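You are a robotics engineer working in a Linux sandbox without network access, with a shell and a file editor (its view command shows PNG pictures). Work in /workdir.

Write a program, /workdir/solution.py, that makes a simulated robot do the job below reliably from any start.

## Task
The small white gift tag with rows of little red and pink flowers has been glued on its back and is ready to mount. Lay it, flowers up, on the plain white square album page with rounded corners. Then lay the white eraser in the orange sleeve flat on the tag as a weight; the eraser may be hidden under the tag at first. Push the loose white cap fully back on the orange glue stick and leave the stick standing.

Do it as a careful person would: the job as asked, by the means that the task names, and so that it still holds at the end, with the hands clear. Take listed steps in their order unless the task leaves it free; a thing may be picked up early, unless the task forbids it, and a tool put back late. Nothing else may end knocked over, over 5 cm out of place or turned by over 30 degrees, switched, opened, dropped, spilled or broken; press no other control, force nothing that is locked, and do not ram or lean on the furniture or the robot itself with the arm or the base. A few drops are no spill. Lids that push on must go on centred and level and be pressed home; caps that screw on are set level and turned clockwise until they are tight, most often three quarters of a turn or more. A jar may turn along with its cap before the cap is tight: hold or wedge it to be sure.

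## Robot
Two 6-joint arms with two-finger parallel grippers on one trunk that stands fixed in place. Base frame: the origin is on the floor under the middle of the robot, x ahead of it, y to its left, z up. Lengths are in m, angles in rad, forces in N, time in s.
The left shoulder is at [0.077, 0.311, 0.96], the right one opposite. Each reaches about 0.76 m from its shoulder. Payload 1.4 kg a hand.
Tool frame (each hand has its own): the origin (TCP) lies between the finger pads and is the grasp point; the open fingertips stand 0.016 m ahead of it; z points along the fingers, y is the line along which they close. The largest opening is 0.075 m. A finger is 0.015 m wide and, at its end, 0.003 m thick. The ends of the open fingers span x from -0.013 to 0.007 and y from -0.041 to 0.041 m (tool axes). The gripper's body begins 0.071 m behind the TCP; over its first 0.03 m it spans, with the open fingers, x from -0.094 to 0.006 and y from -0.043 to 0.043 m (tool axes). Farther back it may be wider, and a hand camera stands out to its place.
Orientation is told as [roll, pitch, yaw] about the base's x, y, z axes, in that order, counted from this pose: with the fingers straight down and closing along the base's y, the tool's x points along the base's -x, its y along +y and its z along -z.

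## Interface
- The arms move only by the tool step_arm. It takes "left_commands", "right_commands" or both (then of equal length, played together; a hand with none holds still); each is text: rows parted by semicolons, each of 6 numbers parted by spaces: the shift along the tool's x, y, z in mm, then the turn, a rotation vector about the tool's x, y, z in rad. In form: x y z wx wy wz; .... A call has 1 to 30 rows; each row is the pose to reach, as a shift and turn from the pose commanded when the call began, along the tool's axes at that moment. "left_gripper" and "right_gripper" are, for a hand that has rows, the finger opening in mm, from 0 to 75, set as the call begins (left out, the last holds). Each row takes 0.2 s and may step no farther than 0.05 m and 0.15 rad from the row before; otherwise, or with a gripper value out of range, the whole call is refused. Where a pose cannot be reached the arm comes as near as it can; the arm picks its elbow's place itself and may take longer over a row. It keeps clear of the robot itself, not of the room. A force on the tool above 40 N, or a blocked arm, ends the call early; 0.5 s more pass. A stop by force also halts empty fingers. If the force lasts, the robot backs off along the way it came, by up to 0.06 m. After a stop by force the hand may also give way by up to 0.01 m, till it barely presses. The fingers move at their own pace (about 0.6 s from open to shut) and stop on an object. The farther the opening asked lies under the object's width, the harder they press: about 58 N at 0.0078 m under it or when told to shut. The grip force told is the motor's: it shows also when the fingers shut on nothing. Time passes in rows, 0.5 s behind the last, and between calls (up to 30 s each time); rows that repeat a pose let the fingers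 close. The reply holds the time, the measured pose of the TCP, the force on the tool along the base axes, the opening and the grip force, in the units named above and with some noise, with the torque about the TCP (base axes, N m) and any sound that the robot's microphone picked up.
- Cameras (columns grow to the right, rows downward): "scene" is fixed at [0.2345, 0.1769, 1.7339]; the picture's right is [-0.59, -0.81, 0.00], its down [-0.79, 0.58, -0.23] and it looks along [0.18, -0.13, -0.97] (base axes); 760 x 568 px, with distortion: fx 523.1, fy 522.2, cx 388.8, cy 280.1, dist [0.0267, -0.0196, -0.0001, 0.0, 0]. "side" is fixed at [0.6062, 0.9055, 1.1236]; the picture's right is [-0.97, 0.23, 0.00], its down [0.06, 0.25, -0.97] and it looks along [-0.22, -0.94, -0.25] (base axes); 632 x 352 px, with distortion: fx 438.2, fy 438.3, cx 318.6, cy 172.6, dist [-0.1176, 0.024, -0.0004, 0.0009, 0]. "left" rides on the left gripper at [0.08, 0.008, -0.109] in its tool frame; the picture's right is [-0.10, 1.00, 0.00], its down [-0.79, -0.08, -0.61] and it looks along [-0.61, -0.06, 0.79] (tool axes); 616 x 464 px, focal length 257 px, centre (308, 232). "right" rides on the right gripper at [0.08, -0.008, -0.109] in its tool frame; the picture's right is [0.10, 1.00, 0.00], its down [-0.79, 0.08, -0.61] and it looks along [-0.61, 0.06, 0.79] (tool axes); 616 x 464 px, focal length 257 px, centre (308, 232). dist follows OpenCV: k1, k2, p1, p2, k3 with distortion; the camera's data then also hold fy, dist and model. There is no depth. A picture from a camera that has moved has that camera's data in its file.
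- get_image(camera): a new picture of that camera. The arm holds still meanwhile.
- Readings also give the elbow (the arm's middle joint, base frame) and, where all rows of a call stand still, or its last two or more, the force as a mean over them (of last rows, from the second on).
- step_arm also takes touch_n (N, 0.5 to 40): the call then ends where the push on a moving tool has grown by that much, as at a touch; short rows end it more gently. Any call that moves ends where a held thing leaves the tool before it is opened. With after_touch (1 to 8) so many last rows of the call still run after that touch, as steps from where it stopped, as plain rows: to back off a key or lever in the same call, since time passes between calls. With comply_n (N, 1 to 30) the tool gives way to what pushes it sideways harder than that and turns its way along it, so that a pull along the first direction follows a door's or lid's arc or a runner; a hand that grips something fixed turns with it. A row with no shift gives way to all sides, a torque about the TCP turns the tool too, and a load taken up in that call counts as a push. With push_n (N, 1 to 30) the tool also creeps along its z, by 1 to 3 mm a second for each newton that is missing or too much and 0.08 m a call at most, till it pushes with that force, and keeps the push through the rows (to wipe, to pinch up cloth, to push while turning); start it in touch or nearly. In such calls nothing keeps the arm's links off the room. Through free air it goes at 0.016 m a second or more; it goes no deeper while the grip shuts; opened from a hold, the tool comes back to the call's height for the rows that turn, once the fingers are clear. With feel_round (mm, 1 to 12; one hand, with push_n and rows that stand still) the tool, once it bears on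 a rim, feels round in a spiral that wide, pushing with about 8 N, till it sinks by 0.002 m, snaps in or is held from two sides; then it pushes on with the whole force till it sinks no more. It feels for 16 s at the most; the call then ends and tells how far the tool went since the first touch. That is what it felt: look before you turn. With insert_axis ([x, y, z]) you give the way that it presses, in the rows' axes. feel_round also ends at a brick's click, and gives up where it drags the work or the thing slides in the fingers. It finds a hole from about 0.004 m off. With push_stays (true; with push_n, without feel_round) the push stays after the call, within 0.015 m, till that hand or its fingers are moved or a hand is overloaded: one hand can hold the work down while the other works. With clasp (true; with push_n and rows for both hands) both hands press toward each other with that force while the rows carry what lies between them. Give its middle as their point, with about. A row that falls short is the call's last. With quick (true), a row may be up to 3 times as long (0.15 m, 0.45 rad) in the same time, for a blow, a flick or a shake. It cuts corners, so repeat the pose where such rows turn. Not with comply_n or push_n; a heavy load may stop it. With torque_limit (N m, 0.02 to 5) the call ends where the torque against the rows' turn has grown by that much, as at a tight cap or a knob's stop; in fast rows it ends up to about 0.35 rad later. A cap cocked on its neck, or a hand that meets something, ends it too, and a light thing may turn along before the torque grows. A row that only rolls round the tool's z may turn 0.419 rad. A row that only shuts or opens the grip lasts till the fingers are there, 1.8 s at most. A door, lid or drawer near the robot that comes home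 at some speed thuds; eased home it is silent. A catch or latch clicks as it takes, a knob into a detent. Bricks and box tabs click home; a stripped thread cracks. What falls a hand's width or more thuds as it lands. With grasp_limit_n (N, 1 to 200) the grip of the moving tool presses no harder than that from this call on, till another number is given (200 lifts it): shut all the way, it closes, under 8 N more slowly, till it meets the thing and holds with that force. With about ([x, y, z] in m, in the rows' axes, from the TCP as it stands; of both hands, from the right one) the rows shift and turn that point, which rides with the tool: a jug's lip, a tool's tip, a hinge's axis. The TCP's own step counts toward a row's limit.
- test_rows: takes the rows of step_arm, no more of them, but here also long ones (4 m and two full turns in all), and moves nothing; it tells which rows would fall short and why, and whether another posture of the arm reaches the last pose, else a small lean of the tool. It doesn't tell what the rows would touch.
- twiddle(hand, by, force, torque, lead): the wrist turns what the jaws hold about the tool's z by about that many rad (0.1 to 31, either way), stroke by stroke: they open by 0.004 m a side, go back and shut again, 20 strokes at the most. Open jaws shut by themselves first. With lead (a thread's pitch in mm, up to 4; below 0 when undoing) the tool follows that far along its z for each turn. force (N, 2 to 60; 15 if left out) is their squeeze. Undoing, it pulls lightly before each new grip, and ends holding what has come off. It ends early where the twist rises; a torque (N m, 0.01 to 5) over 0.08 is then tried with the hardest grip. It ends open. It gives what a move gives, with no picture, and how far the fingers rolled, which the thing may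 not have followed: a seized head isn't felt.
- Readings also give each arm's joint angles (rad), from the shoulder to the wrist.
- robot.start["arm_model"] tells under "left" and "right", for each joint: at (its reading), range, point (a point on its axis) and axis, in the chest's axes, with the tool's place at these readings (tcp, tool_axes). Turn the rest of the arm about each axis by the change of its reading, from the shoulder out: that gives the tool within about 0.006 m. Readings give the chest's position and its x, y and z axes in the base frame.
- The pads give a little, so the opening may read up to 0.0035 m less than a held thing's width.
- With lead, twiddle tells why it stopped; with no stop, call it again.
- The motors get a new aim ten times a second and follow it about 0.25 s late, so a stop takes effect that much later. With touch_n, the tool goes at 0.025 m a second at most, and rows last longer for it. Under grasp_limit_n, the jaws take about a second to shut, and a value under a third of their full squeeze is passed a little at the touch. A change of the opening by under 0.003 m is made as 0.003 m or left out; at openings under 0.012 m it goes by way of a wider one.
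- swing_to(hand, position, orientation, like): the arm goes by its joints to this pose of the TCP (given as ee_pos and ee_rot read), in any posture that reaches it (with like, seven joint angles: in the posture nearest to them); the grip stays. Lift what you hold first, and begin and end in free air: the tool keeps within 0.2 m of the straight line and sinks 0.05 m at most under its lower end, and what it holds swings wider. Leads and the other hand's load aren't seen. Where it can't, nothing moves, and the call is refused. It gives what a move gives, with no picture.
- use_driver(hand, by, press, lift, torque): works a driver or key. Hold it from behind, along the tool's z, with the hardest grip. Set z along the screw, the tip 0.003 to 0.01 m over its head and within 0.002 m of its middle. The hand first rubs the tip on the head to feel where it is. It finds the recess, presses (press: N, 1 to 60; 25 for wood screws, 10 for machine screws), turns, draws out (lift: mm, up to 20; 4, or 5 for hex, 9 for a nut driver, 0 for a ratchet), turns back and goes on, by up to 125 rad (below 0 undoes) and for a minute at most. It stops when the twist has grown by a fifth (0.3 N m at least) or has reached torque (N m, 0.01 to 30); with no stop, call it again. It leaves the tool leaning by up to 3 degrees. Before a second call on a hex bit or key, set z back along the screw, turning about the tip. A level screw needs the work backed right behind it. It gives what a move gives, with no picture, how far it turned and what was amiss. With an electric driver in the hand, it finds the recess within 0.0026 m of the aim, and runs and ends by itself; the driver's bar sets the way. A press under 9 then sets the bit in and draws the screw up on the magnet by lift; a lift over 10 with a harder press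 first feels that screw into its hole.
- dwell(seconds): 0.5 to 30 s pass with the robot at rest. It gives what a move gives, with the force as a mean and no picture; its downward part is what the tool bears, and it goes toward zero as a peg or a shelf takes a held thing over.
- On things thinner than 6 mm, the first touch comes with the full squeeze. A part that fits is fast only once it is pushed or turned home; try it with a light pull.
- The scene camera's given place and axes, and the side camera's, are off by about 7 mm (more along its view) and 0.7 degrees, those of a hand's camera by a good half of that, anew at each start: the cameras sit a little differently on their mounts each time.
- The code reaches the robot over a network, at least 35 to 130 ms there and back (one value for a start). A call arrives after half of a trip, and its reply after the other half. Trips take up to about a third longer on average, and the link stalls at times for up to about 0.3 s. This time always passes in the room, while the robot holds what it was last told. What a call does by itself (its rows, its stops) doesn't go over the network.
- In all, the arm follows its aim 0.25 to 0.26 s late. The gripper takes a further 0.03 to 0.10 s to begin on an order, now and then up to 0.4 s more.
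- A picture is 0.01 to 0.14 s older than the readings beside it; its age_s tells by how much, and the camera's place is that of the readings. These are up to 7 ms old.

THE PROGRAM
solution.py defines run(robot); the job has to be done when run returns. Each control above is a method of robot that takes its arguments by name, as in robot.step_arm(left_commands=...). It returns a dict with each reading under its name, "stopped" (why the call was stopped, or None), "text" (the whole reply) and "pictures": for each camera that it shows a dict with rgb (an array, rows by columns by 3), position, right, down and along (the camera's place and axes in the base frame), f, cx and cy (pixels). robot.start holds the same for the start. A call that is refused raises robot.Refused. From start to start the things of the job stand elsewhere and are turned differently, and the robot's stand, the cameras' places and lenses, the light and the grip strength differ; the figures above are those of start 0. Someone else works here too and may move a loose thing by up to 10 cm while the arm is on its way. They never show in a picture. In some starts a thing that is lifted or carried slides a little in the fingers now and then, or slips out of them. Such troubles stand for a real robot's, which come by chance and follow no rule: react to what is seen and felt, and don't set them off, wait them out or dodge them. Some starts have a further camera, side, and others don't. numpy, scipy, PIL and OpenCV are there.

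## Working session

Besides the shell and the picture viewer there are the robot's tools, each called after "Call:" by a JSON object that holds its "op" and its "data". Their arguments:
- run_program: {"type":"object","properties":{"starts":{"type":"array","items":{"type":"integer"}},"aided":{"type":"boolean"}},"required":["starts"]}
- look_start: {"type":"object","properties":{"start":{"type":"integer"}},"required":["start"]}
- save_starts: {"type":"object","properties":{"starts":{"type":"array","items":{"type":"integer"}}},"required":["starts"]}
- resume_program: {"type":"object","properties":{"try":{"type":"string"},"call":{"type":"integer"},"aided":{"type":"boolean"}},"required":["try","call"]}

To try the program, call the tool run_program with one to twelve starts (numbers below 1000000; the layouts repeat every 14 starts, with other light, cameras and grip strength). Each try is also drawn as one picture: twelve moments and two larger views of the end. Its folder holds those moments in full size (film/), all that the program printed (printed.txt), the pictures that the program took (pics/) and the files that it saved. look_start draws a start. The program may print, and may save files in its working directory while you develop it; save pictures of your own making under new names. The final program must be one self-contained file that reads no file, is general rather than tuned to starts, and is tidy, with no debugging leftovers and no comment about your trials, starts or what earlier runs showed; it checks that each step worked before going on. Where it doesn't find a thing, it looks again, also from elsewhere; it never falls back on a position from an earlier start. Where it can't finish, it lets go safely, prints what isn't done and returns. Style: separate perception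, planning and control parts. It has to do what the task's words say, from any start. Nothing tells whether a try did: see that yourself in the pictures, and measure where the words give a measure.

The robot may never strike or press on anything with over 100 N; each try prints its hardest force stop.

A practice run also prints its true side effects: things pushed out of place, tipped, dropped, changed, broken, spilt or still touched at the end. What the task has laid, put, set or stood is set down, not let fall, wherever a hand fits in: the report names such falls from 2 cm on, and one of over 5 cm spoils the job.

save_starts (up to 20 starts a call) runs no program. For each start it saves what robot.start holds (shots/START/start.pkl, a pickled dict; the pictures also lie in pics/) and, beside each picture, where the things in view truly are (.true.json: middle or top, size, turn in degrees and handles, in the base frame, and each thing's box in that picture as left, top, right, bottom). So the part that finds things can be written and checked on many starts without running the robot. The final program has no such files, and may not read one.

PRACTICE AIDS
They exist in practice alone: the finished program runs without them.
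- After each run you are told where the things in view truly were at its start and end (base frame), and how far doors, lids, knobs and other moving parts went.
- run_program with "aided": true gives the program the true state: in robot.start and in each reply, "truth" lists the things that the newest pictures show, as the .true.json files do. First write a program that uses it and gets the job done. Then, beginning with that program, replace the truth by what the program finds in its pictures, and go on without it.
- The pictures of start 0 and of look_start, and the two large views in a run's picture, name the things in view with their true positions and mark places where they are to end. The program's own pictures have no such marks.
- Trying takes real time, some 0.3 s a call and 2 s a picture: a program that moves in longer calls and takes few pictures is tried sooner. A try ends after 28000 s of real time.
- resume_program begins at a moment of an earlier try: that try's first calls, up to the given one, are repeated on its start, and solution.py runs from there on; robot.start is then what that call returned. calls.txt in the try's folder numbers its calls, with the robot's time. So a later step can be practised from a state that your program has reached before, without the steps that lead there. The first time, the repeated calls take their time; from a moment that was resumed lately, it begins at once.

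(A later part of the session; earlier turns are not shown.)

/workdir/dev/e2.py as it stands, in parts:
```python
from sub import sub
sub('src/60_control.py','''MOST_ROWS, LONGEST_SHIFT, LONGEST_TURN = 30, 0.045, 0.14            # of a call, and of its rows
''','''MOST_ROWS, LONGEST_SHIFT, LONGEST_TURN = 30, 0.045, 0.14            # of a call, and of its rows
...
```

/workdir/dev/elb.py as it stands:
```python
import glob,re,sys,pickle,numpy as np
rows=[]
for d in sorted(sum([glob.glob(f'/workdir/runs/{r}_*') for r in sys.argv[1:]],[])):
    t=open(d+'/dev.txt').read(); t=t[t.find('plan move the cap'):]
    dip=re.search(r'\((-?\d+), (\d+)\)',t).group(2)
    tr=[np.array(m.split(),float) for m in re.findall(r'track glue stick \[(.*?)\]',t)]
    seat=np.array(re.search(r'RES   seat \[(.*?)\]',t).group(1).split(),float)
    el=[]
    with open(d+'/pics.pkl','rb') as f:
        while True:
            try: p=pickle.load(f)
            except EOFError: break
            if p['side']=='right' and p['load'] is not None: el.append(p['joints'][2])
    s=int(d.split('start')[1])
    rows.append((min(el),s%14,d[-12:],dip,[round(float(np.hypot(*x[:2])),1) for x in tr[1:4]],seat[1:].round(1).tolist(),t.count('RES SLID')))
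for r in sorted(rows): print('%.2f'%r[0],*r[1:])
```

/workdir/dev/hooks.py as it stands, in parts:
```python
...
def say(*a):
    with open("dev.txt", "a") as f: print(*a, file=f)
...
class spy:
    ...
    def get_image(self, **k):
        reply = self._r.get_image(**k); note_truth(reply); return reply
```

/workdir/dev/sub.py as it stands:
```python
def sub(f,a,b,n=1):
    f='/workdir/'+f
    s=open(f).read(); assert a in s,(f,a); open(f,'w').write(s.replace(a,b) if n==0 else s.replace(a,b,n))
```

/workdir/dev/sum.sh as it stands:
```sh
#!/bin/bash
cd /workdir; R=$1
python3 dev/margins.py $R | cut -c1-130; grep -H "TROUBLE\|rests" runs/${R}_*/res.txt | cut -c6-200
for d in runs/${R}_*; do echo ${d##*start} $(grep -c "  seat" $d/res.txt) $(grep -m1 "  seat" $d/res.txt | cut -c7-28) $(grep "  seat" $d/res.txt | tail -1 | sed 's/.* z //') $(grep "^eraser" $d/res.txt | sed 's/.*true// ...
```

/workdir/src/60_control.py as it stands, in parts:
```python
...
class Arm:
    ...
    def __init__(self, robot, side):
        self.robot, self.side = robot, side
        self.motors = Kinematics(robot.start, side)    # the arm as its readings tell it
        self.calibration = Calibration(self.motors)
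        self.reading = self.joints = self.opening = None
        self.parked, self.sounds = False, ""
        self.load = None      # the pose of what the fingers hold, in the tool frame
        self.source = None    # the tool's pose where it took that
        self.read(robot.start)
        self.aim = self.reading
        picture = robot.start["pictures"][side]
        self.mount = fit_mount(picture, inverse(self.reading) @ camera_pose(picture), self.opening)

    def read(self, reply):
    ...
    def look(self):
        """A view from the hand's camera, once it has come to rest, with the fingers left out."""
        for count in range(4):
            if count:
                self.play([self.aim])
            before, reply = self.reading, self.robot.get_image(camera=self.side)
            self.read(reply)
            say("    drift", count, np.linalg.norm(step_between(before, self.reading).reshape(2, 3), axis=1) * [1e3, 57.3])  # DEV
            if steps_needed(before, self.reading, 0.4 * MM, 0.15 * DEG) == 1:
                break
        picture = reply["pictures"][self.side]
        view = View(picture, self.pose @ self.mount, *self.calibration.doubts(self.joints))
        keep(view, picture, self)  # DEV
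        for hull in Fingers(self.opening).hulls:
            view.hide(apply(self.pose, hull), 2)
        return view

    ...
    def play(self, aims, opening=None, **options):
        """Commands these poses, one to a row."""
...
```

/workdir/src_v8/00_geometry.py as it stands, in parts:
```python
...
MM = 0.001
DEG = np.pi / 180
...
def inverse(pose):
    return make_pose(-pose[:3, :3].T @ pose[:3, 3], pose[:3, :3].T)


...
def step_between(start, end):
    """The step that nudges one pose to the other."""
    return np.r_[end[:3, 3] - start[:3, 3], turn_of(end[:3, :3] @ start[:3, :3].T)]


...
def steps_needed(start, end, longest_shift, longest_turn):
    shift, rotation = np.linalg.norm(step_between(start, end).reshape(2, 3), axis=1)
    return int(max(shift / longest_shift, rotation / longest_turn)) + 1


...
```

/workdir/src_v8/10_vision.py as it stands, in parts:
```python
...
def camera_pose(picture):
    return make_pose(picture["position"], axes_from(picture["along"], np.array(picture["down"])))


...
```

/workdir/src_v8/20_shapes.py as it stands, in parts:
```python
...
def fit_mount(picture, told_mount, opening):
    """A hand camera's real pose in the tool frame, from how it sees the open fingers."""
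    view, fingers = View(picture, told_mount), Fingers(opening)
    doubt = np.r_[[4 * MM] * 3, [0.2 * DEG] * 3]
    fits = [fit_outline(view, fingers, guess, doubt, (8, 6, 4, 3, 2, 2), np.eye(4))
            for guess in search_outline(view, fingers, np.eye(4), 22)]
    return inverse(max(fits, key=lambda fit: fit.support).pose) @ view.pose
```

```bash
cd /workdir; dev/sum.sh 069 | tail -n +11; python3 dev/elb.py 069; grep -h "drift" runs/069_*/dev.txt | tr -d '[]' | python3 -c "
import sys,numpy as np
q=np.array([l.split()[1:] for l in sys.stdin],float)
for c in range(4):
    s=q[q[:,0]==c]
    if len(s): print(c,len(s),np.percentile(s[:,1],[50,75,90,97,100]).round(2),np.percentile(s[:,2],[50,75,90,97,100]).round(2))"
```

```text
Traceback (most recent call last):
  File "solution.py", line 1874, in run
    if tag_step.carry_out():
       ~~~~~~~~~~~~~~~~~~^^
  File "solution.py", line 1427, in carry_out
    self.attempt()
    ~~~~~~~~~~~~^^
  File "solution.py", line 1512, in attempt
    self.take(TAG_KIND, (3, 8))
    ~~~~~~~~~^^^^^^^^^^^^^^^^^^
  File "solution.py", line 1556, in take
    tag = scene.seek(arm, kind)
  File "solution.py", line 1380, in seek
    pose = self.look_for(arm, kind, place)
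  File "solution.py", line 1369, in look_for
    sighting = locate(arm.look(), kind, place)
                      ~~~~~~~~^^
  File "solution.py", line 1199, in look
    self.read(reply)
    ~~~~~~~~~^^^^^^^
  File "solution.py", line 1162, in read
    rotation = Rotation.from_euler("xyz", reading("ee_rot")).as_matrix() @ FINGERS_DOWN
                                          ~~~~~~~^^^^^^^^^^
  File "solution.py", line 1160, in reading
    return np.array(reply[f"{self.side}_{name}"], float)
                    ~~~~~^^^^^^^^^^^^^^^^^^^^^^^
KeyError: 'left_ee_rot'
Traceback (most recent call last):
  File "solution.py", line 1874, in run
    if tag_step.carry_out():
       ~~~~~~~~~~~~~~~~~~^^
  File "solution.py", line 1427, in carry_out
    self.attempt()
    ~~~~~~~~~~~~^^
  File "solution.py", line 1512, in attempt
    self.take(TAG_KIND, (3, 8))
    ~~~~~~~~~^^^^^^^^^^^^^^^^^^
  File "solution.py", line 1556, in take
    tag = scene.seek(arm, kind)
  File "solution.py", line 1380, in seek
    pose = self.look_for(arm, kind, place)
  File "solution.py", line 1369, in look_for
    sighting = locate(arm.look(), kind, place)
                      ~~~~~~~~^^
  File "solution.py", line 1199, in look
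    self.read(reply)
    ~~~~~~~~~^^^^^^^
  File "solution.py", line 1162, in read
    rotation = Rotation.from_euler("xyz", reading("ee_rot")).as_matrix() @ FINGERS_DOWN
                                          ~~~~~~~^^^^^^^^^^
  File "solution.py", line 1160, in reading
    return np.array(reply[f"{self.side}_{name}"], float)
                    ~~~~~^^^^^^^^^^^^^^^^^^^^^^^
KeyError: 'left_ee_rot'
Traceback (most recent call last):
  File "solution.py", line 1874, in run
    if tag_step.carry_out():
       ~~~~~~~~~~~~~~~~~~^^
  File "solution.py", line 1427, in carry_out
    self.attempt()
    ~~~~~~~~~~~~^^
  File "solution.py", line 1512, in attempt
    self.take(TAG_KIND, (3, 8))
    ~~~~~~~~~^^^^^^^^^^^^^^^^^^
  File "solution.py", line 1556, in take
    tag = scene.seek(arm, kind)
  File "solution.py", line 1380, in seek
    pose = self.look_for(arm, kind, place)
  File "solution.py", line 1369, in look_for
    sighting = locate(arm.look(), kind, place)
                      ~~~~~~~~^^
  File "solution.py", line 1199, in look
    self.read(reply)
    ~~~~~~~~~^^^^^^^
  File "solution.py", line 1162, in read
    rotation = Rotation.from_euler("xyz", reading("ee_rot")).as_matrix() @ FINGERS_DOWN
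                                          ~~~~~~~^^^^^^^^^^
  File "solution.py", line 1160, in reading
    return np.array(reply[f"{self.side}_{name}"], float)
                    ~~~~~^^^^^^^^^^^^^^^^^^^^^^^
KeyError: 'left_ee_rot'
Traceback (most recent call last):
  File "solution.py", line 1874, in run
    if tag_step.carry_out():
       ~~~~~~~~~~~~~~~~~~^^
  File "solution.py", line 1427, in carry_out
    self.attempt()
    ~~~~~~~~~~~~^^
  File "solution.py", line 1512, in attempt
    self.take(TAG_KIND, (3, 8))
    ~~~~~~~~~^^^^^^^^^^^^^^^^^^
  File "solution.py", line 1556, in take
    tag = scene.seek(arm, kind)
  File "solution.py", line 1380, in seek
    pose = self.look_for(arm, kind, place)
  File "solution.py", line 1369, in look_for
    sighting = locate(arm.look(), kind, place)
                      ~~~~~~~~^^
  File "solution.py", line 1199, in look
    self.read(reply)
    ~~~~~~~~~^^^^^^^
  File "solution.py", line 1162, in read
    rotation = Rotation.from_euler("xyz", reading("ee_rot")).as_matrix() @ FINGERS_DOWN
                                          ~~~~~~~^^^^^^^^^^
  File "solution.py", line 1160, in reading
    return np.array(reply[f"{self.side}_{name}"], float)
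                    ~~~~~^^^^^^^^^^^^^^^^^^^^^^^
KeyError: 'left_ee_rot'
Traceback (most recent call last):
  File "solution.py", line 1874, in run
    if tag_step.carry_out():
       ~~~~~~~~~~~~~~~~~~^^
  File "solution.py", line 1427, in carry_out
    self.attempt()
    ~~~~~~~~~~~~^^
  File "solution.py", line 1512, in attempt
    self.take(TAG_KIND, (3, 8))
    ~~~~~~~~~^^^^^^^^^^^^^^^^^^
  File "solution.py", line 1556, in take
    tag = scene.seek(arm, kind)
  File "solution.py", line 1380, in seek
    pose = self.look_for(arm, kind, place)
  File "solution.py", line 1369, in look_for
    sighting = locate(arm.look(), kind, place)
                      ~~~~~~~~^^
  File "solution.py", line 1199, in look
    self.read(reply)
    ~~~~~~~~~^^^^^^^
  File "solution.py", line 1162, in read
    rotation = Rotation.from_euler("xyz", reading("ee_rot")).as_matrix() @ FINGERS_DOWN
                                          ~~~~~~~^^^^^^^^^^
  File "solution.py", line 1160, in reading
    return np.array(reply[f"{self.side}_{name}"], float)
                    ~~~~~^^^^^^^^^^^^^^^^^^^^^^^
KeyError: 'left_ee_rot'
Traceback (most recent call last):
  File "solution.py", line 1874, in run
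    if tag_step.carry_out():
       ~~~~~~~~~~~~~~~~~~^^
  File "solution.py", line 1427, in carry_out
    self.attempt()
    ~~~~~~~~~~~~^^
  File "solution.py", line 1512, in attempt
    self.take(TAG_KIND, (3, 8))
    ~~~~~~~~~^^^^^^^^^^^^^^^^^^
  File "solution.py", line 1556, in take
    tag = scene.seek(arm, kind)
  File "solution.py", line 1380, in seek
    pose = self.look_for(arm, kind, place)
  File "solution.py", line 1369, in look_for
    sighting = locate(arm.look(), kind, place)
                      ~~~~~~~~^^
  File "solution.py", line 1199, in look
    self.read(reply)
    ~~~~~~~~~^^^^^^^
  File "solution.py", line 1162, in read
    rotation = Rotation.from_euler("xyz", reading("ee_rot")).as_matrix() @ FINGERS_DOWN
                                          ~~~~~~~^^^^^^^^^^
  File "solution.py", line 1160, in reading
    return np.array(reply[f"{self.side}_{name}"], float)
                    ~~~~~^^^^^^^^^^^^^^^^^^^^^^^
KeyError: 'left_ee_rot'
Traceback (most recent call last):
  File "solution.py", line 1874, in run
    if tag_step.carry_out():
       ~~~~~~~~~~~~~~~~~~^^
  File "solution.py", line 1427, in carry_out
    self.attempt()
    ~~~~~~~~~~~~^^
  File "solution.py", line 1512, in attempt
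    self.take(TAG_KIND, (3, 8))
    ~~~~~~~~~^^^^^^^^^^^^^^^^^^
  File "solution.py", line 1556, in take
    tag = scene.seek(arm, kind)
  File "solution.py", line 1380, in seek
    pose = self.look_for(arm, kind, place)
  File "solution.py", line 1369, in look_for
    sighting = locate(arm.look(), kind, place)
                      ~~~~~~~~^^
  File "solution.py", line 1199, in look
    self.read(reply)
    ~~~~~~~~~^^^^^^^
  File "solution.py", line 1162, in read
    rotation = Rotation.from_euler("xyz", reading("ee_rot")).as_matrix() @ FINGERS_DOWN
                                          ~~~~~~~^^^^^^^^^^
  File "solution.py", line 1160, in reading
    return np.array(reply[f"{self.side}_{name}"], float)
                    ~~~~~^^^^^^^^^^^^^^^^^^^^^^^
KeyError: 'left_ee_rot'
Traceback (most recent call last):
  File "solution.py", line 1874, in run
    if tag_step.carry_out():
       ~~~~~~~~~~~~~~~~~~^^
  File "solution.py", line 1427, in carry_out
    self.attempt()
    ~~~~~~~~~~~~^^
  File "solution.py", line 1512, in attempt
    self.take(TAG_KIND, (3, 8))
    ~~~~~~~~~^^^^^^^^^^^^^^^^^^
  File "solution.py", line 1556, in take
    tag = scene.seek(arm, kind)
  File "solution.py", line 1380, in seek
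    pose = self.look_for(arm, kind, place)
  File "solution.py", line 1369, in look_for
    sighting = locate(arm.look(), kind, place)
                      ~~~~~~~~^^
  File "solution.py", line 1199, in look
    self.read(reply)
    ~~~~~~~~~^^^^^^^
  File "solution.py", line 1162, in read
    rotation = Rotation.from_euler("xyz", reading("ee_rot")).as_matrix() @ FINGERS_DOWN
                                          ~~~~~~~^^^^^^^^^^
  File "solution.py", line 1160, in reading
    return np.array(reply[f"{self.side}_{name}"], float)
                    ~~~~~^^^^^^^^^^^^^^^^^^^^^^^
KeyError: 'left_ee_rot'
Traceback (most recent call last):
  File "solution.py", line 1874, in run
    if tag_step.carry_out():
       ~~~~~~~~~~~~~~~~~~^^
  File "solution.py", line 1427, in carry_out
    self.attempt()
    ~~~~~~~~~~~~^^
  File "solution.py", line 1512, in attempt
    self.take(TAG_KIND, (3, 8))
    ~~~~~~~~~^^^^^^^^^^^^^^^^^^
  File "solution.py", line 1556, in take
    tag = scene.seek(arm, kind)
  File "solution.py", line 1380, in seek
    pose = self.look_for(arm, kind, place)
  File "solution.py", line 1369, in look_for
    sighting = locate(arm.look(), kind, place)
                      ~~~~~~~~^^
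  File "solution.py", line 1199, in look
    self.read(reply)
    ~~~~~~~~~^^^^^^^
  File "solution.py", line 1162, in read
    rotation = Rotation.from_euler("xyz", reading("ee_rot")).as_matrix() @ FINGERS_DOWN
                                          ~~~~~~~^^^^^^^^^^
  File "solution.py", line 1160, in reading
    return np.array(reply[f"{self.side}_{name}"], float)
                    ~~~~~^^^^^^^^^^^^^^^^^^^^^^^
KeyError: 'left_ee_rot'
Traceback (most recent call last):
  File "solution.py", line 1874, in run
    if tag_step.carry_out():
       ~~~~~~~~~~~~~~~~~~^^
  File "solution.py", line 1427, in carry_out
    self.attempt()
    ~~~~~~~~~~~~^^
  File "solution.py", line 1512, in attempt
    self.take(TAG_KIND, (3, 8))
    ~~~~~~~~~^^^^^^^^^^^^^^^^^^
  File "solution.py", line 1556, in take
    tag = scene.seek(arm, kind)
  File "solution.py", line 1380, in seek
    pose = self.look_for(arm, kind, place)
  File "solution.py", line 1369, in look_for
    sighting = locate(arm.look(), kind, place)
                      ~~~~~~~~^^
  File "solution.py", line 1199, in look
    self.read(reply)
    ~~~~~~~~~^^^^^^^
  File "solution.py", line 1162, in read
    rotation = Rotation.from_euler("xyz", reading("ee_rot")).as_matrix() @ FINGERS_DOWN
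                                          ~~~~~~~^^^^^^^^^^
  File "solution.py", line 1160, in reading
    return np.array(reply[f"{self.side}_{name}"], float)
                    ~~~~~^^^^^^^^^^^^^^^^^^^^^^^
KeyError: 'left_ee_rot'grep: runs/069_*/res.txt: No such file or directory
grep: runs/069_start118/res.txt: No such file or directory
grep: runs/069_start118/res.txt: No such file or directory
grep: runs/069_start118/res.txt: No such file or directory
grep: runs/069_start118/res.txt: No such file or directory
grep: runs/069_start201/res.txt: No such file or directory
grep: runs/069_start201/res.txt: No such file or directory
grep: runs/069_start201/res.txt: No such file or directory
grep: runs/069_start201/res.txt: No such file or directory
grep: runs/069_start202/res.txt: No such file or directory
grep: runs/069_start202/res.txt: No such file or directory
grep: runs/069_start202/res.txt: No such file or directory
grep: runs/069_start202/res.txt: No such file or directory
grep: runs/069_start212/res.txt: No such file or directory
grep: runs/069_start212/res.txt: No such file or directory
grep: runs/069_start212/res.txt: No such file or directory
grep: runs/069_start212/res.txt: No such file or directory
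grep: runs/069_start216/res.txt: No such file or directory
grep: runs/069_start216/res.txt: No such file or directory
grep: runs/069_start216/res.txt: No such file or directory
grep: runs/069_start216/res.txt: No such file or directory
grep: runs/069_start79/res.txt: No such file or directory
grep: runs/069_start79/res.txt: No such file or directory
grep: runs/069_start79/res.txt: No such file or directory
grep: runs/069_start79/res.txt: No such file or directory
grep: runs/069_start81/res.txt: No such file or directory
grep: runs/069_start81/res.txt: No such file or directory
grep: runs/069_start81/res.txt: No such file or directory
grep: runs/069_start81/res.txt: No such file or directory
grep: runs/069_start89/res.txt: No such file or directory
grep: runs/069_start89/res.txt: No such file or directory
grep: runs/069_start89/res.txt: No such file or directory
grep: runs/069_start89/res.txt: No such file or directory
grep: runs/069_start95/res.txt: No such file or directory
grep: runs/069_start95/res.txt: No such file or directory
grep: runs/069_start95/res.txt: No such file or directory
grep: runs/069_start95/res.txt: No such file or directory
grep: runs/069_start97/res.txt: No such file or directory
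grep: runs/069_start97/res.txt: No such file or directory
grep: runs/069_start97/res.txt: No such file or directory
grep: runs/069_start97/res.txt: No such file or directory
Traceback (most recent call last):
  File "/workdir/dev/elb.py", line 5, in <module>
    dip=re.search(r'\((-?\d+), (\d+)\)',t).group(2)
        ^^^^^^^^^^^^^^^^^^^^^^^^^^^^^^^^^^^^^^^^
AttributeError: 'NoneType' object has no attribute 'group'
Traceback (most recent call last):
  File "<string>", line 5, in <module>
    s=q[q[:,0]==c]
        ~^^^^^
IndexError: too many indices for array: array is 1-dimensional, but 2 were indexed
```

```bash
cd /workdir/dev; cat > e3.py <<'E'
from sub import sub
sub('src/60_control.py','''        for count in range(4):
            if count:
                self.play([self.aim])
            before, reply = self.reading, self.robot.get_image(camera=self.side)
            self.read(reply)
            say("    drift", count, np.linalg.norm(step_between(before, self.reading).reshape(2, 3), axis=1) * [1e3, 57.3])  # DEV
            if steps_needed(before, self.reading, 0.4 * MM, 0.15 * DEG) == 1:
                break
        picture = reply["pictures"][self.side]
''','''        for _ in range(4):
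            picture = self.robot.get_image(camera=self.side)["pictures"][self.side]
            drift = step_between(self.reading @ self.told_mount, camera_pose(picture))
            say("    drift", _, np.linalg.norm(drift.reshape(2, 3), axis=1) * [1e3, 57.3])  # DEV
            if np.linalg.norm(drift[:3]) < 0.6 * MM:
                break
            self.play([self.aim])
''')
sub('src/60_control.py','''        self.mount = fit_mount(picture, inverse(self.reading) @ camera_pose(picture), self.opening)
''','''        self.told_mount = inverse(self.reading) @ camera_pose(picture)
        self.mount = fit_mount(picture, self.told_mount, self.opening)
''')
E
python3 e3.py; cd ..; ./mk.sh; cat > dev/drift.sh <<'E'
grep -h "drift" /workdir/runs/$1_*/dev.txt | tr -d '[]' | python3 -c "
import sys,numpy as np
q=np.array([l.split()[1:] for l in sys.stdin],float)
for c in range(4):
    s=q[q[:,0]==c]
    if len(s): print(c,len(s),np.percentile(s[:,1],[50,75,90,97,100]).round(2),np.percentile(s[:,2],[50,75,90,97,100]).round(2))"
E
chmod +x dev/drift.sh; sed -i 's#cat runs/${R}_\*/printed.txt#cat runs/${R}_*/printed.txt | grep -v "^ " | cut -c1-200 | head#' dev/sum.sh
```

```text
(no output)
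```

Call:
{"op": "run_program", "data": {"starts": [216], "aided": true}}

```text
start 216: the program ran to its end; ended at 259 s after 327 calls; force stops 0; side effects: none; picture: runs/070_start216/film.png
truly, at the start (base frame, m): floral tag middle [0.499, 0.26, 0.772], turned -90.0 degrees; album page middle [0.531, -0.038, 0.76], turned 34.0 degrees; eraser middle [0.5, 0.26, 0.766], turned -90.0 degrees; glue stick middle [0.603, -0.134, 0.803], turned 88.0 degrees; glue stick cap middle [0.44, -0.15, 0.777], turned -90.0 degrees; glue core middle [0.603, -0.134, 0.823], slid to -0.0 (shut 0.0, open 0.012); glue stick knob middle [0.603, -0.134, 0.764], turned to -0.0 degrees (shut 0.0, open 720.0)
truly, at the end (base frame, m): floral tag middle [0.533, -0.04, 0.761], turned -144.0 degrees; album page middle [0.531, -0.038, 0.76], turned 34.0 degrees; eraser middle [0.528, -0.04, 0.767], turned -143.0 degrees; glue stick middle [0.598, -0.136, 0.803], turned 90.0 degrees
truly, parts that move: glue core slides from 0 (shut) to 12 (open) mm: -0 at the start, -0 to -0 on the way, 0 at the end; glue stick knob turns from 0 (shut) to 720 (open) degrees: -0 at the start, -0 to 0.2 on the way, 0.1 at the end; clip jaw turns from 0 (shut) to 32 (open) degrees: 2 at the start, 2 to 2 on the way, 2 at the end; tag end turns from 0 (shut) to 80 (open) degrees: 0 at the start, 0 to 0 on the way, 0 at the end; tin lid turns from 0 (shut) to 115 (open) degrees: -0 at the start, -0 to -0 on the way, -0 at the end; booklet cover turns from 0 (shut) to 178 (open) degrees: -0 at the start, -0 to -0 on the way, -0 at the end; tag end turns from 0 (shut) to 80 (open) degrees: -0 at the start, -0 to -0 on the way, -0 at the end; tag end turns from 0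 (shut) to 80 (open) degrees: 0 at the start, 0 to 0 on the way, 0 at the end
```

```bash
cd /workdir; dev/sum.sh 070 2>&1 | tail -n 4; python3 dev/elb.py 070 2>&1 | tail -3; dev/drift.sh 070 2>&1 | tail -4; grep "drift" runs/070_*/dev.txt | tr -d '[]' | awk '{printf "%s:%s ",$2,$3}'
```

```text
flowers short 2 median 46 max 46 low 45:070_216 46:070_216
neck 8 median 0.76 max 0.81 low 0.75:070_216 0.75:070_216 0.75:070_216 0.75:070_216 0.76:070_216 0.8:070_216 0.8:070_216
ridge 1 median 2.03 max 2.03 low 2.03:070_216
216 8 [-0.81 1.03 0.63] t 15.7 snap ((0.841, 2), 2) ', array([-5., 0., 6.]), -143.0, -144.
1.08 6 070_start216 54 [4.0, 2.9, 0.7] [1.0, 0.6] 1
0 34 [0.96 1.43 2.29 2.65 2.71] [0.11 0.14 0.18 0.18 0.25]
1 31 [0.98 1.45 2.33 2.47 2.71] [0.1  0.12 0.15 0.18 0.18]
2 30 [0.97 1.53 2.37 2.48 2.71] [0.11 0.13 0.15 0.18 0.18]
3 30 [0.98 1.55 2.36 2.48 2.71] [0.1  0.15 0.18 0.18 0.19]
0:0.98 1:0.88 2:0.88 3:0.91 0:2.33 1:2.33 2:2.4 3:2.36 0:2.41 1:2.37 2:2.37 3:2.41 0:2.19 1:2.19 2:2.16 3:2.21 0:2.65 1:2.44 2:2.44 3:2.44 0:2.71 1:2.71 2:2.71 3:2.71 0:1.06 1:1.26 2:1.26 3:1.26 0:1.14 1:1.24 2:1.26 3:1.27 0:0.88 1:0.98 2:0.81 3:0.81 0:0.94 1:0.83 2:0.88 3:0.83 0:0.87 1:0.72 2:0.72 3:0.96 0:0.87 1:0.84 2:0.78 3:0.87 0:1.96 1:1.91 2:1.96 3:1.96 0:1.44 1:1.42 2:1.58 3:1.58 0:1.68 1:1.64 2:1.64 3:1.71 0:0.63 1:0.47 0:0.55 0:0.91 1:0.91 2:0.91 3:0.91 0:0.95 1:0.9 2:0.76 3:0.81 0:0.84 1:0.84 2:0.9 3:0.89 0:0.78 1:0.87 2:0.78 3:0.78 0:1.21 1:1.16 2:1.24 3:1.28 0:1.4 1:1.46 2:1.37 3:1.46 0:1.44 1:1.44 2:1.35 3:1.35 0:0.65 1:0.73 2:0.8 3:0.73 0:0.77 1:0.77 2:0.79 3:0.73 0:1.03 1:1.01 2:1.01 3:1.01 0:1.31 1:0.93 2:0.92 3:0.91 0:0.82 1:0.66 2:0.83 3:0.82 0:0.77 1:0.77 2:0.79 3:0.79 0:0.65 1:0.64 2:0.65 3:0.65 0:1.05 1:1.15 2:1.17 3:1.08 0:0.47 0:0.47 
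```

```bash
cd /workdir && wc -l src/* && cat mk.sh mkfinal.sh && cat src/60_control*
```

```text
  115 src/00_geometry.py
  228 src/10_vision.py
  148 src/20_shapes.py
  307 src/30_finding.py
  113 src/40_kinematics.py
  220 src/50_planning.py
  190 src/60_control.py
  560 src/70_job.py
 1881 total
#!/bin/bash
# usage: mk.sh [experiment.py]   development build with logging hooks
cd /workdir; cat src/[0-9]*.py dev/hooks.py $1 > solution.py; python3 -m py_compile solution.py
#!/bin/bash
# the final program: the sources without the lines that only serve development
cd /workdir; cat src/[0-9]*.py | grep -v '# DEV$' > solution.py; python3 -m py_compile solution.py && python3 dev/lint.py

# ======================================================================================
# Control
# ======================================================================================

JOINT_STIFFNESS = np.array([80.0, 80.0, 80.0, 10.0, 10.0, 10.0])    # N m per rad
MOST_ROWS, LONGEST_SHIFT, LONGEST_TURN = 30, 0.045, 0.14            # of a call, and of its rows
LONGEST_JOINT_TURN = 0.07                                           # in a row, lest the arm sway


class Arm:
    """One arm with its gripper and camera. It leads each joint by that joint's friction."""

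    def __init__(self, robot, side):
        self.robot, self.side = robot, side
        self.motors = Kinematics(robot.start, side)    # the arm as its readings tell it
        self.calibration = Calibration(self.motors)
        self.reading = self.joints = self.opening = None
        self.parked, self.sounds = False, ""
        self.load = None      # the pose of what the fingers hold, in the tool frame
        self.source = None    # the tool's pose where it took that
        self.read(robot.start)
        self.aim = self.reading
        picture = robot.start["pictures"][side]
        self.told_mount = inverse(self.reading) @ camera_pose(picture)
        self.mount = fit_mount(picture, self.told_mount, self.opening)

    def read(self, reply):
        def reading(name):
            return np.array(reply[f"{self.side}_{name}"], float)

        rotation = Rotation.from_euler("xyz", reading("ee_rot")).as_matrix() @ FINGERS_DOWN
        self.reading = make_pose(reading("ee_pos"), rotation)
        joints = reading("joint angles")[self.motors.moving]
        self.joints = self.motors.solve(self.reading, joints)[0]
        self.opening = float(reading("width"))
        self.sounds += str(reply.get("heard", ""))

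    def order(self, control, aim, **arguments):
        """Calls one of the robot's controls, which is to leave the hand with this aim."""
        try:
            reply = control(**arguments)
        except self.robot.Refused as refusal:
            raise Trouble(f"the {self.side} arm refused a move ({refusal})") from refusal
        self.read(reply)
        self.aim, self.parked = aim, False
        record(self, reply)  # DEV
        if reply["stopped"]:
            self.aim = self.reading
            if "held thing left" in reply["stopped"]:
                self.load = None
            raise Trouble(f"the {self.side} arm did not get through ({reply['stopped']})")

    @property
    def kinematics(self):
        """The arm as it really is, as far as the camera has shown."""
        return self.calibration.kinematics

    @property
    def pose(self):
        return self.kinematics.forward(self.joints)

    def look(self):
        """A view from the hand's camera, once it has come to rest, with the fingers left out."""
        for _ in range(4):
            picture = self.robot.get_image(camera=self.side)["pictures"][self.side]
            drift = step_between(self.reading @ self.told_mount, camera_pose(picture))
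            say("    drift", _, np.linalg.norm(drift.reshape(2, 3), axis=1) * [1e3, 57.3])  # DEV
            if np.linalg.norm(drift[:3]) < 0.6 * MM:
                break
            self.play([self.aim])
        view = View(picture, self.pose @ self.mount, *self.calibration.doubts(self.joints))
        keep(view, picture, self)  # DEV
        for hull in Fingers(self.opening).hulls:
            view.hide(apply(self.pose, hull), 2)
        return view

    def friction(self):
        """How far each joint trails its aim; the shoulder's share grows with its load."""
        wrist = self.kinematics.chain(self.joints)[1][3]
        reach = level_distance(wrist, self.kinematics.base)
        return np.array([2.5, 4 + 27 * reach, 6.0, 4.0, 4.5, 4.5]) * 1e-3

    def play(self, aims, opening=None, **options):
        """Commands these poses, one to a row."""
        path = []
        for last, aim in zip([self.aim, *aims], aims):
            path += between(last, aim, steps_needed(last, aim, LONGEST_SHIFT, LONGEST_TURN))
        if opening is not None:
            options[f"{self.side}_gripper"] = opening / MM
        for first in range(0, len(path), MOST_ROWS):
            poses = path[first:first + MOST_ROWS]
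            rows = [step_between(np.eye(4), inverse(self.aim) @ pose) for pose in poses]
            options[f"{self.side}_commands"] = "; ".join(
                "%.3f %.3f %.3f %.6f %.6f %.6f" % (*row[:3] / MM, *row[3:]) for row in rows)
            self.order(self.robot.step_arm, poses[-1], **options)

    def follow(self, poses, hold=0, **options):
        """Leads the tool through these poses, and holds the last for so many rows."""
        friction, joints, aims = self.friction(), self.joints, []
        lead = np.zeros(6)
        for pose in poses:
            following = self.kinematics.solve(pose, joints)[0]
            lead = np.clip(lead + (following - joints) / 0.002 * friction, -friction, friction)
            count = int(np.abs(following - joints).max() / LONGEST_JOINT_TURN) + 1
            aims += map(self.motors.forward, np.linspace(joints, following, count + 1)[1:] + lead)
            joints = following
        self.play(aims + aims[-1:] * hold, **options)

    def move(self, *goals, pace=0.012, **options):
        """Goes straight from goal to goal, by pace metres a row."""
        path = [self.pose]
        for goal in goals:
            path += between(path[-1], goal, steps_needed(path[-1], goal, pace, 0.08))
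        self.follow(path[1:], **options)

    def lift(self, height, **options):
        self.move(shifted(self.pose, height * UP), **options)

    def settle(self, goal, tolerance, point=(0, 0, 0), tries=6):
        """Corrects until the tool's point lies within the tolerance (level, upward) of the goal.

        Where the hand rests on something, the goal is raised a little.
        """
        for _ in range(tries):
            before = apply(self.pose, point)
            miss = apply(goal, point) - before
            if np.hypot(*miss[:2]) <= tolerance[0] and abs(miss[2]) <= tolerance[1]:
                return
            self.move(goal, pace=0.005)
            progress = np.linalg.norm(apply(self.pose, point) - before)
            if np.linalg.norm(miss) > 3 * MM and progress < 0.5 * MM:
                goal = shifted(goal, 1.5 * MM * UP)
                self.move(shifted(goal, 2 * MM * UP), pace=0.005)
                res("  rests")  # DEV
        if np.linalg.norm(apply(goal, point) - apply(self.pose, point)) > 6 * MM:
            raise Trouble(f"the {self.side} hand does not get to its place")

    def press(self, poses, point, force):
        """Takes these poses while it pushes straight down through the tool's point, by leading the
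        soft joints beyond them."""
        joints, goals = self.joints, []
        lead = self.friction() * [0, 0.8, 0.4, 0, 0, 0]
        for pose in poses:
            joints = self.kinematics.solve(pose, joints)[0]
            torques = self.kinematics.jacobian(joints, point)[1][:3].T @ (-force * UP)
            goals.append(joints + torques / JOINT_STIFFNESS + lead)
        start = self.motors.solve(self.aim, self.joints)[0]
        ramp = [start + (goals[0] - start) * share for share in (0.25, 0.5, 0.75)]
        self.play([self.motors.forward(aim) for aim in ramp + goals + goals[-1:]])

    def grip(self, opening, rows=2, **options):
        self.play([self.aim] * rows, opening, **options)

    def swing(self, pose):
        """Goes through free air by the joints and comes to rest."""
        joints = self.kinematics.posture(pose)[0]
        goal = self.motors.forward(joints)
        like = np.zeros(len(self.motors.moving))
        like[self.motors.moving] = joints
        angles = Rotation.from_matrix(goal[:3, :3] @ FINGERS_DOWN).as_euler("xyz")
        self.order(self.robot.swing_to, goal, hand=self.side, position=goal[:3, 3].tolist(),
                   orientation=angles.tolist(), like=like.tolist())
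        self.play([goal])

    def aloft(self, pose):
        """The pose raised to the safe height, and drawn back where the arm's reach asks for it."""
        raised = shifted(pose, max(0, SAFE_HEIGHT - pose[2, 3]) * UP)
        inward = unit((self.kinematics.base - pose[:3, 3]) * [1, 1, 0])
        options = [shifted(raised, back * inward) for back in (0, 0.02, 0.04, 0.07)]
        return next((near for near in options if self.kinematics.posture(near)[1] > 0), raised)

    def climb(self):
        if self.pose[2, 3] < SAFE_HEIGHT - 0.02:
            self.move(self.aloft(self.pose))

    def travel(self, pose):
        """Goes to a pose by way of the safe height."""
        self.climb()
        self.swing(self.aloft(pose))
        if pose[2, 3] < SAFE_HEIGHT - 0.01:
            self.move(pose, hold=1)

    def park(self):
        """Takes the hand out of the other arm's and the scene camera's way."""
        if not self.parked:
            self.climb()
            self.swing(make_pose([0.27, 0.47 if self.side == "left" else -0.47, 1.0], FINGERS_DOWN))
            self.parked = True
```

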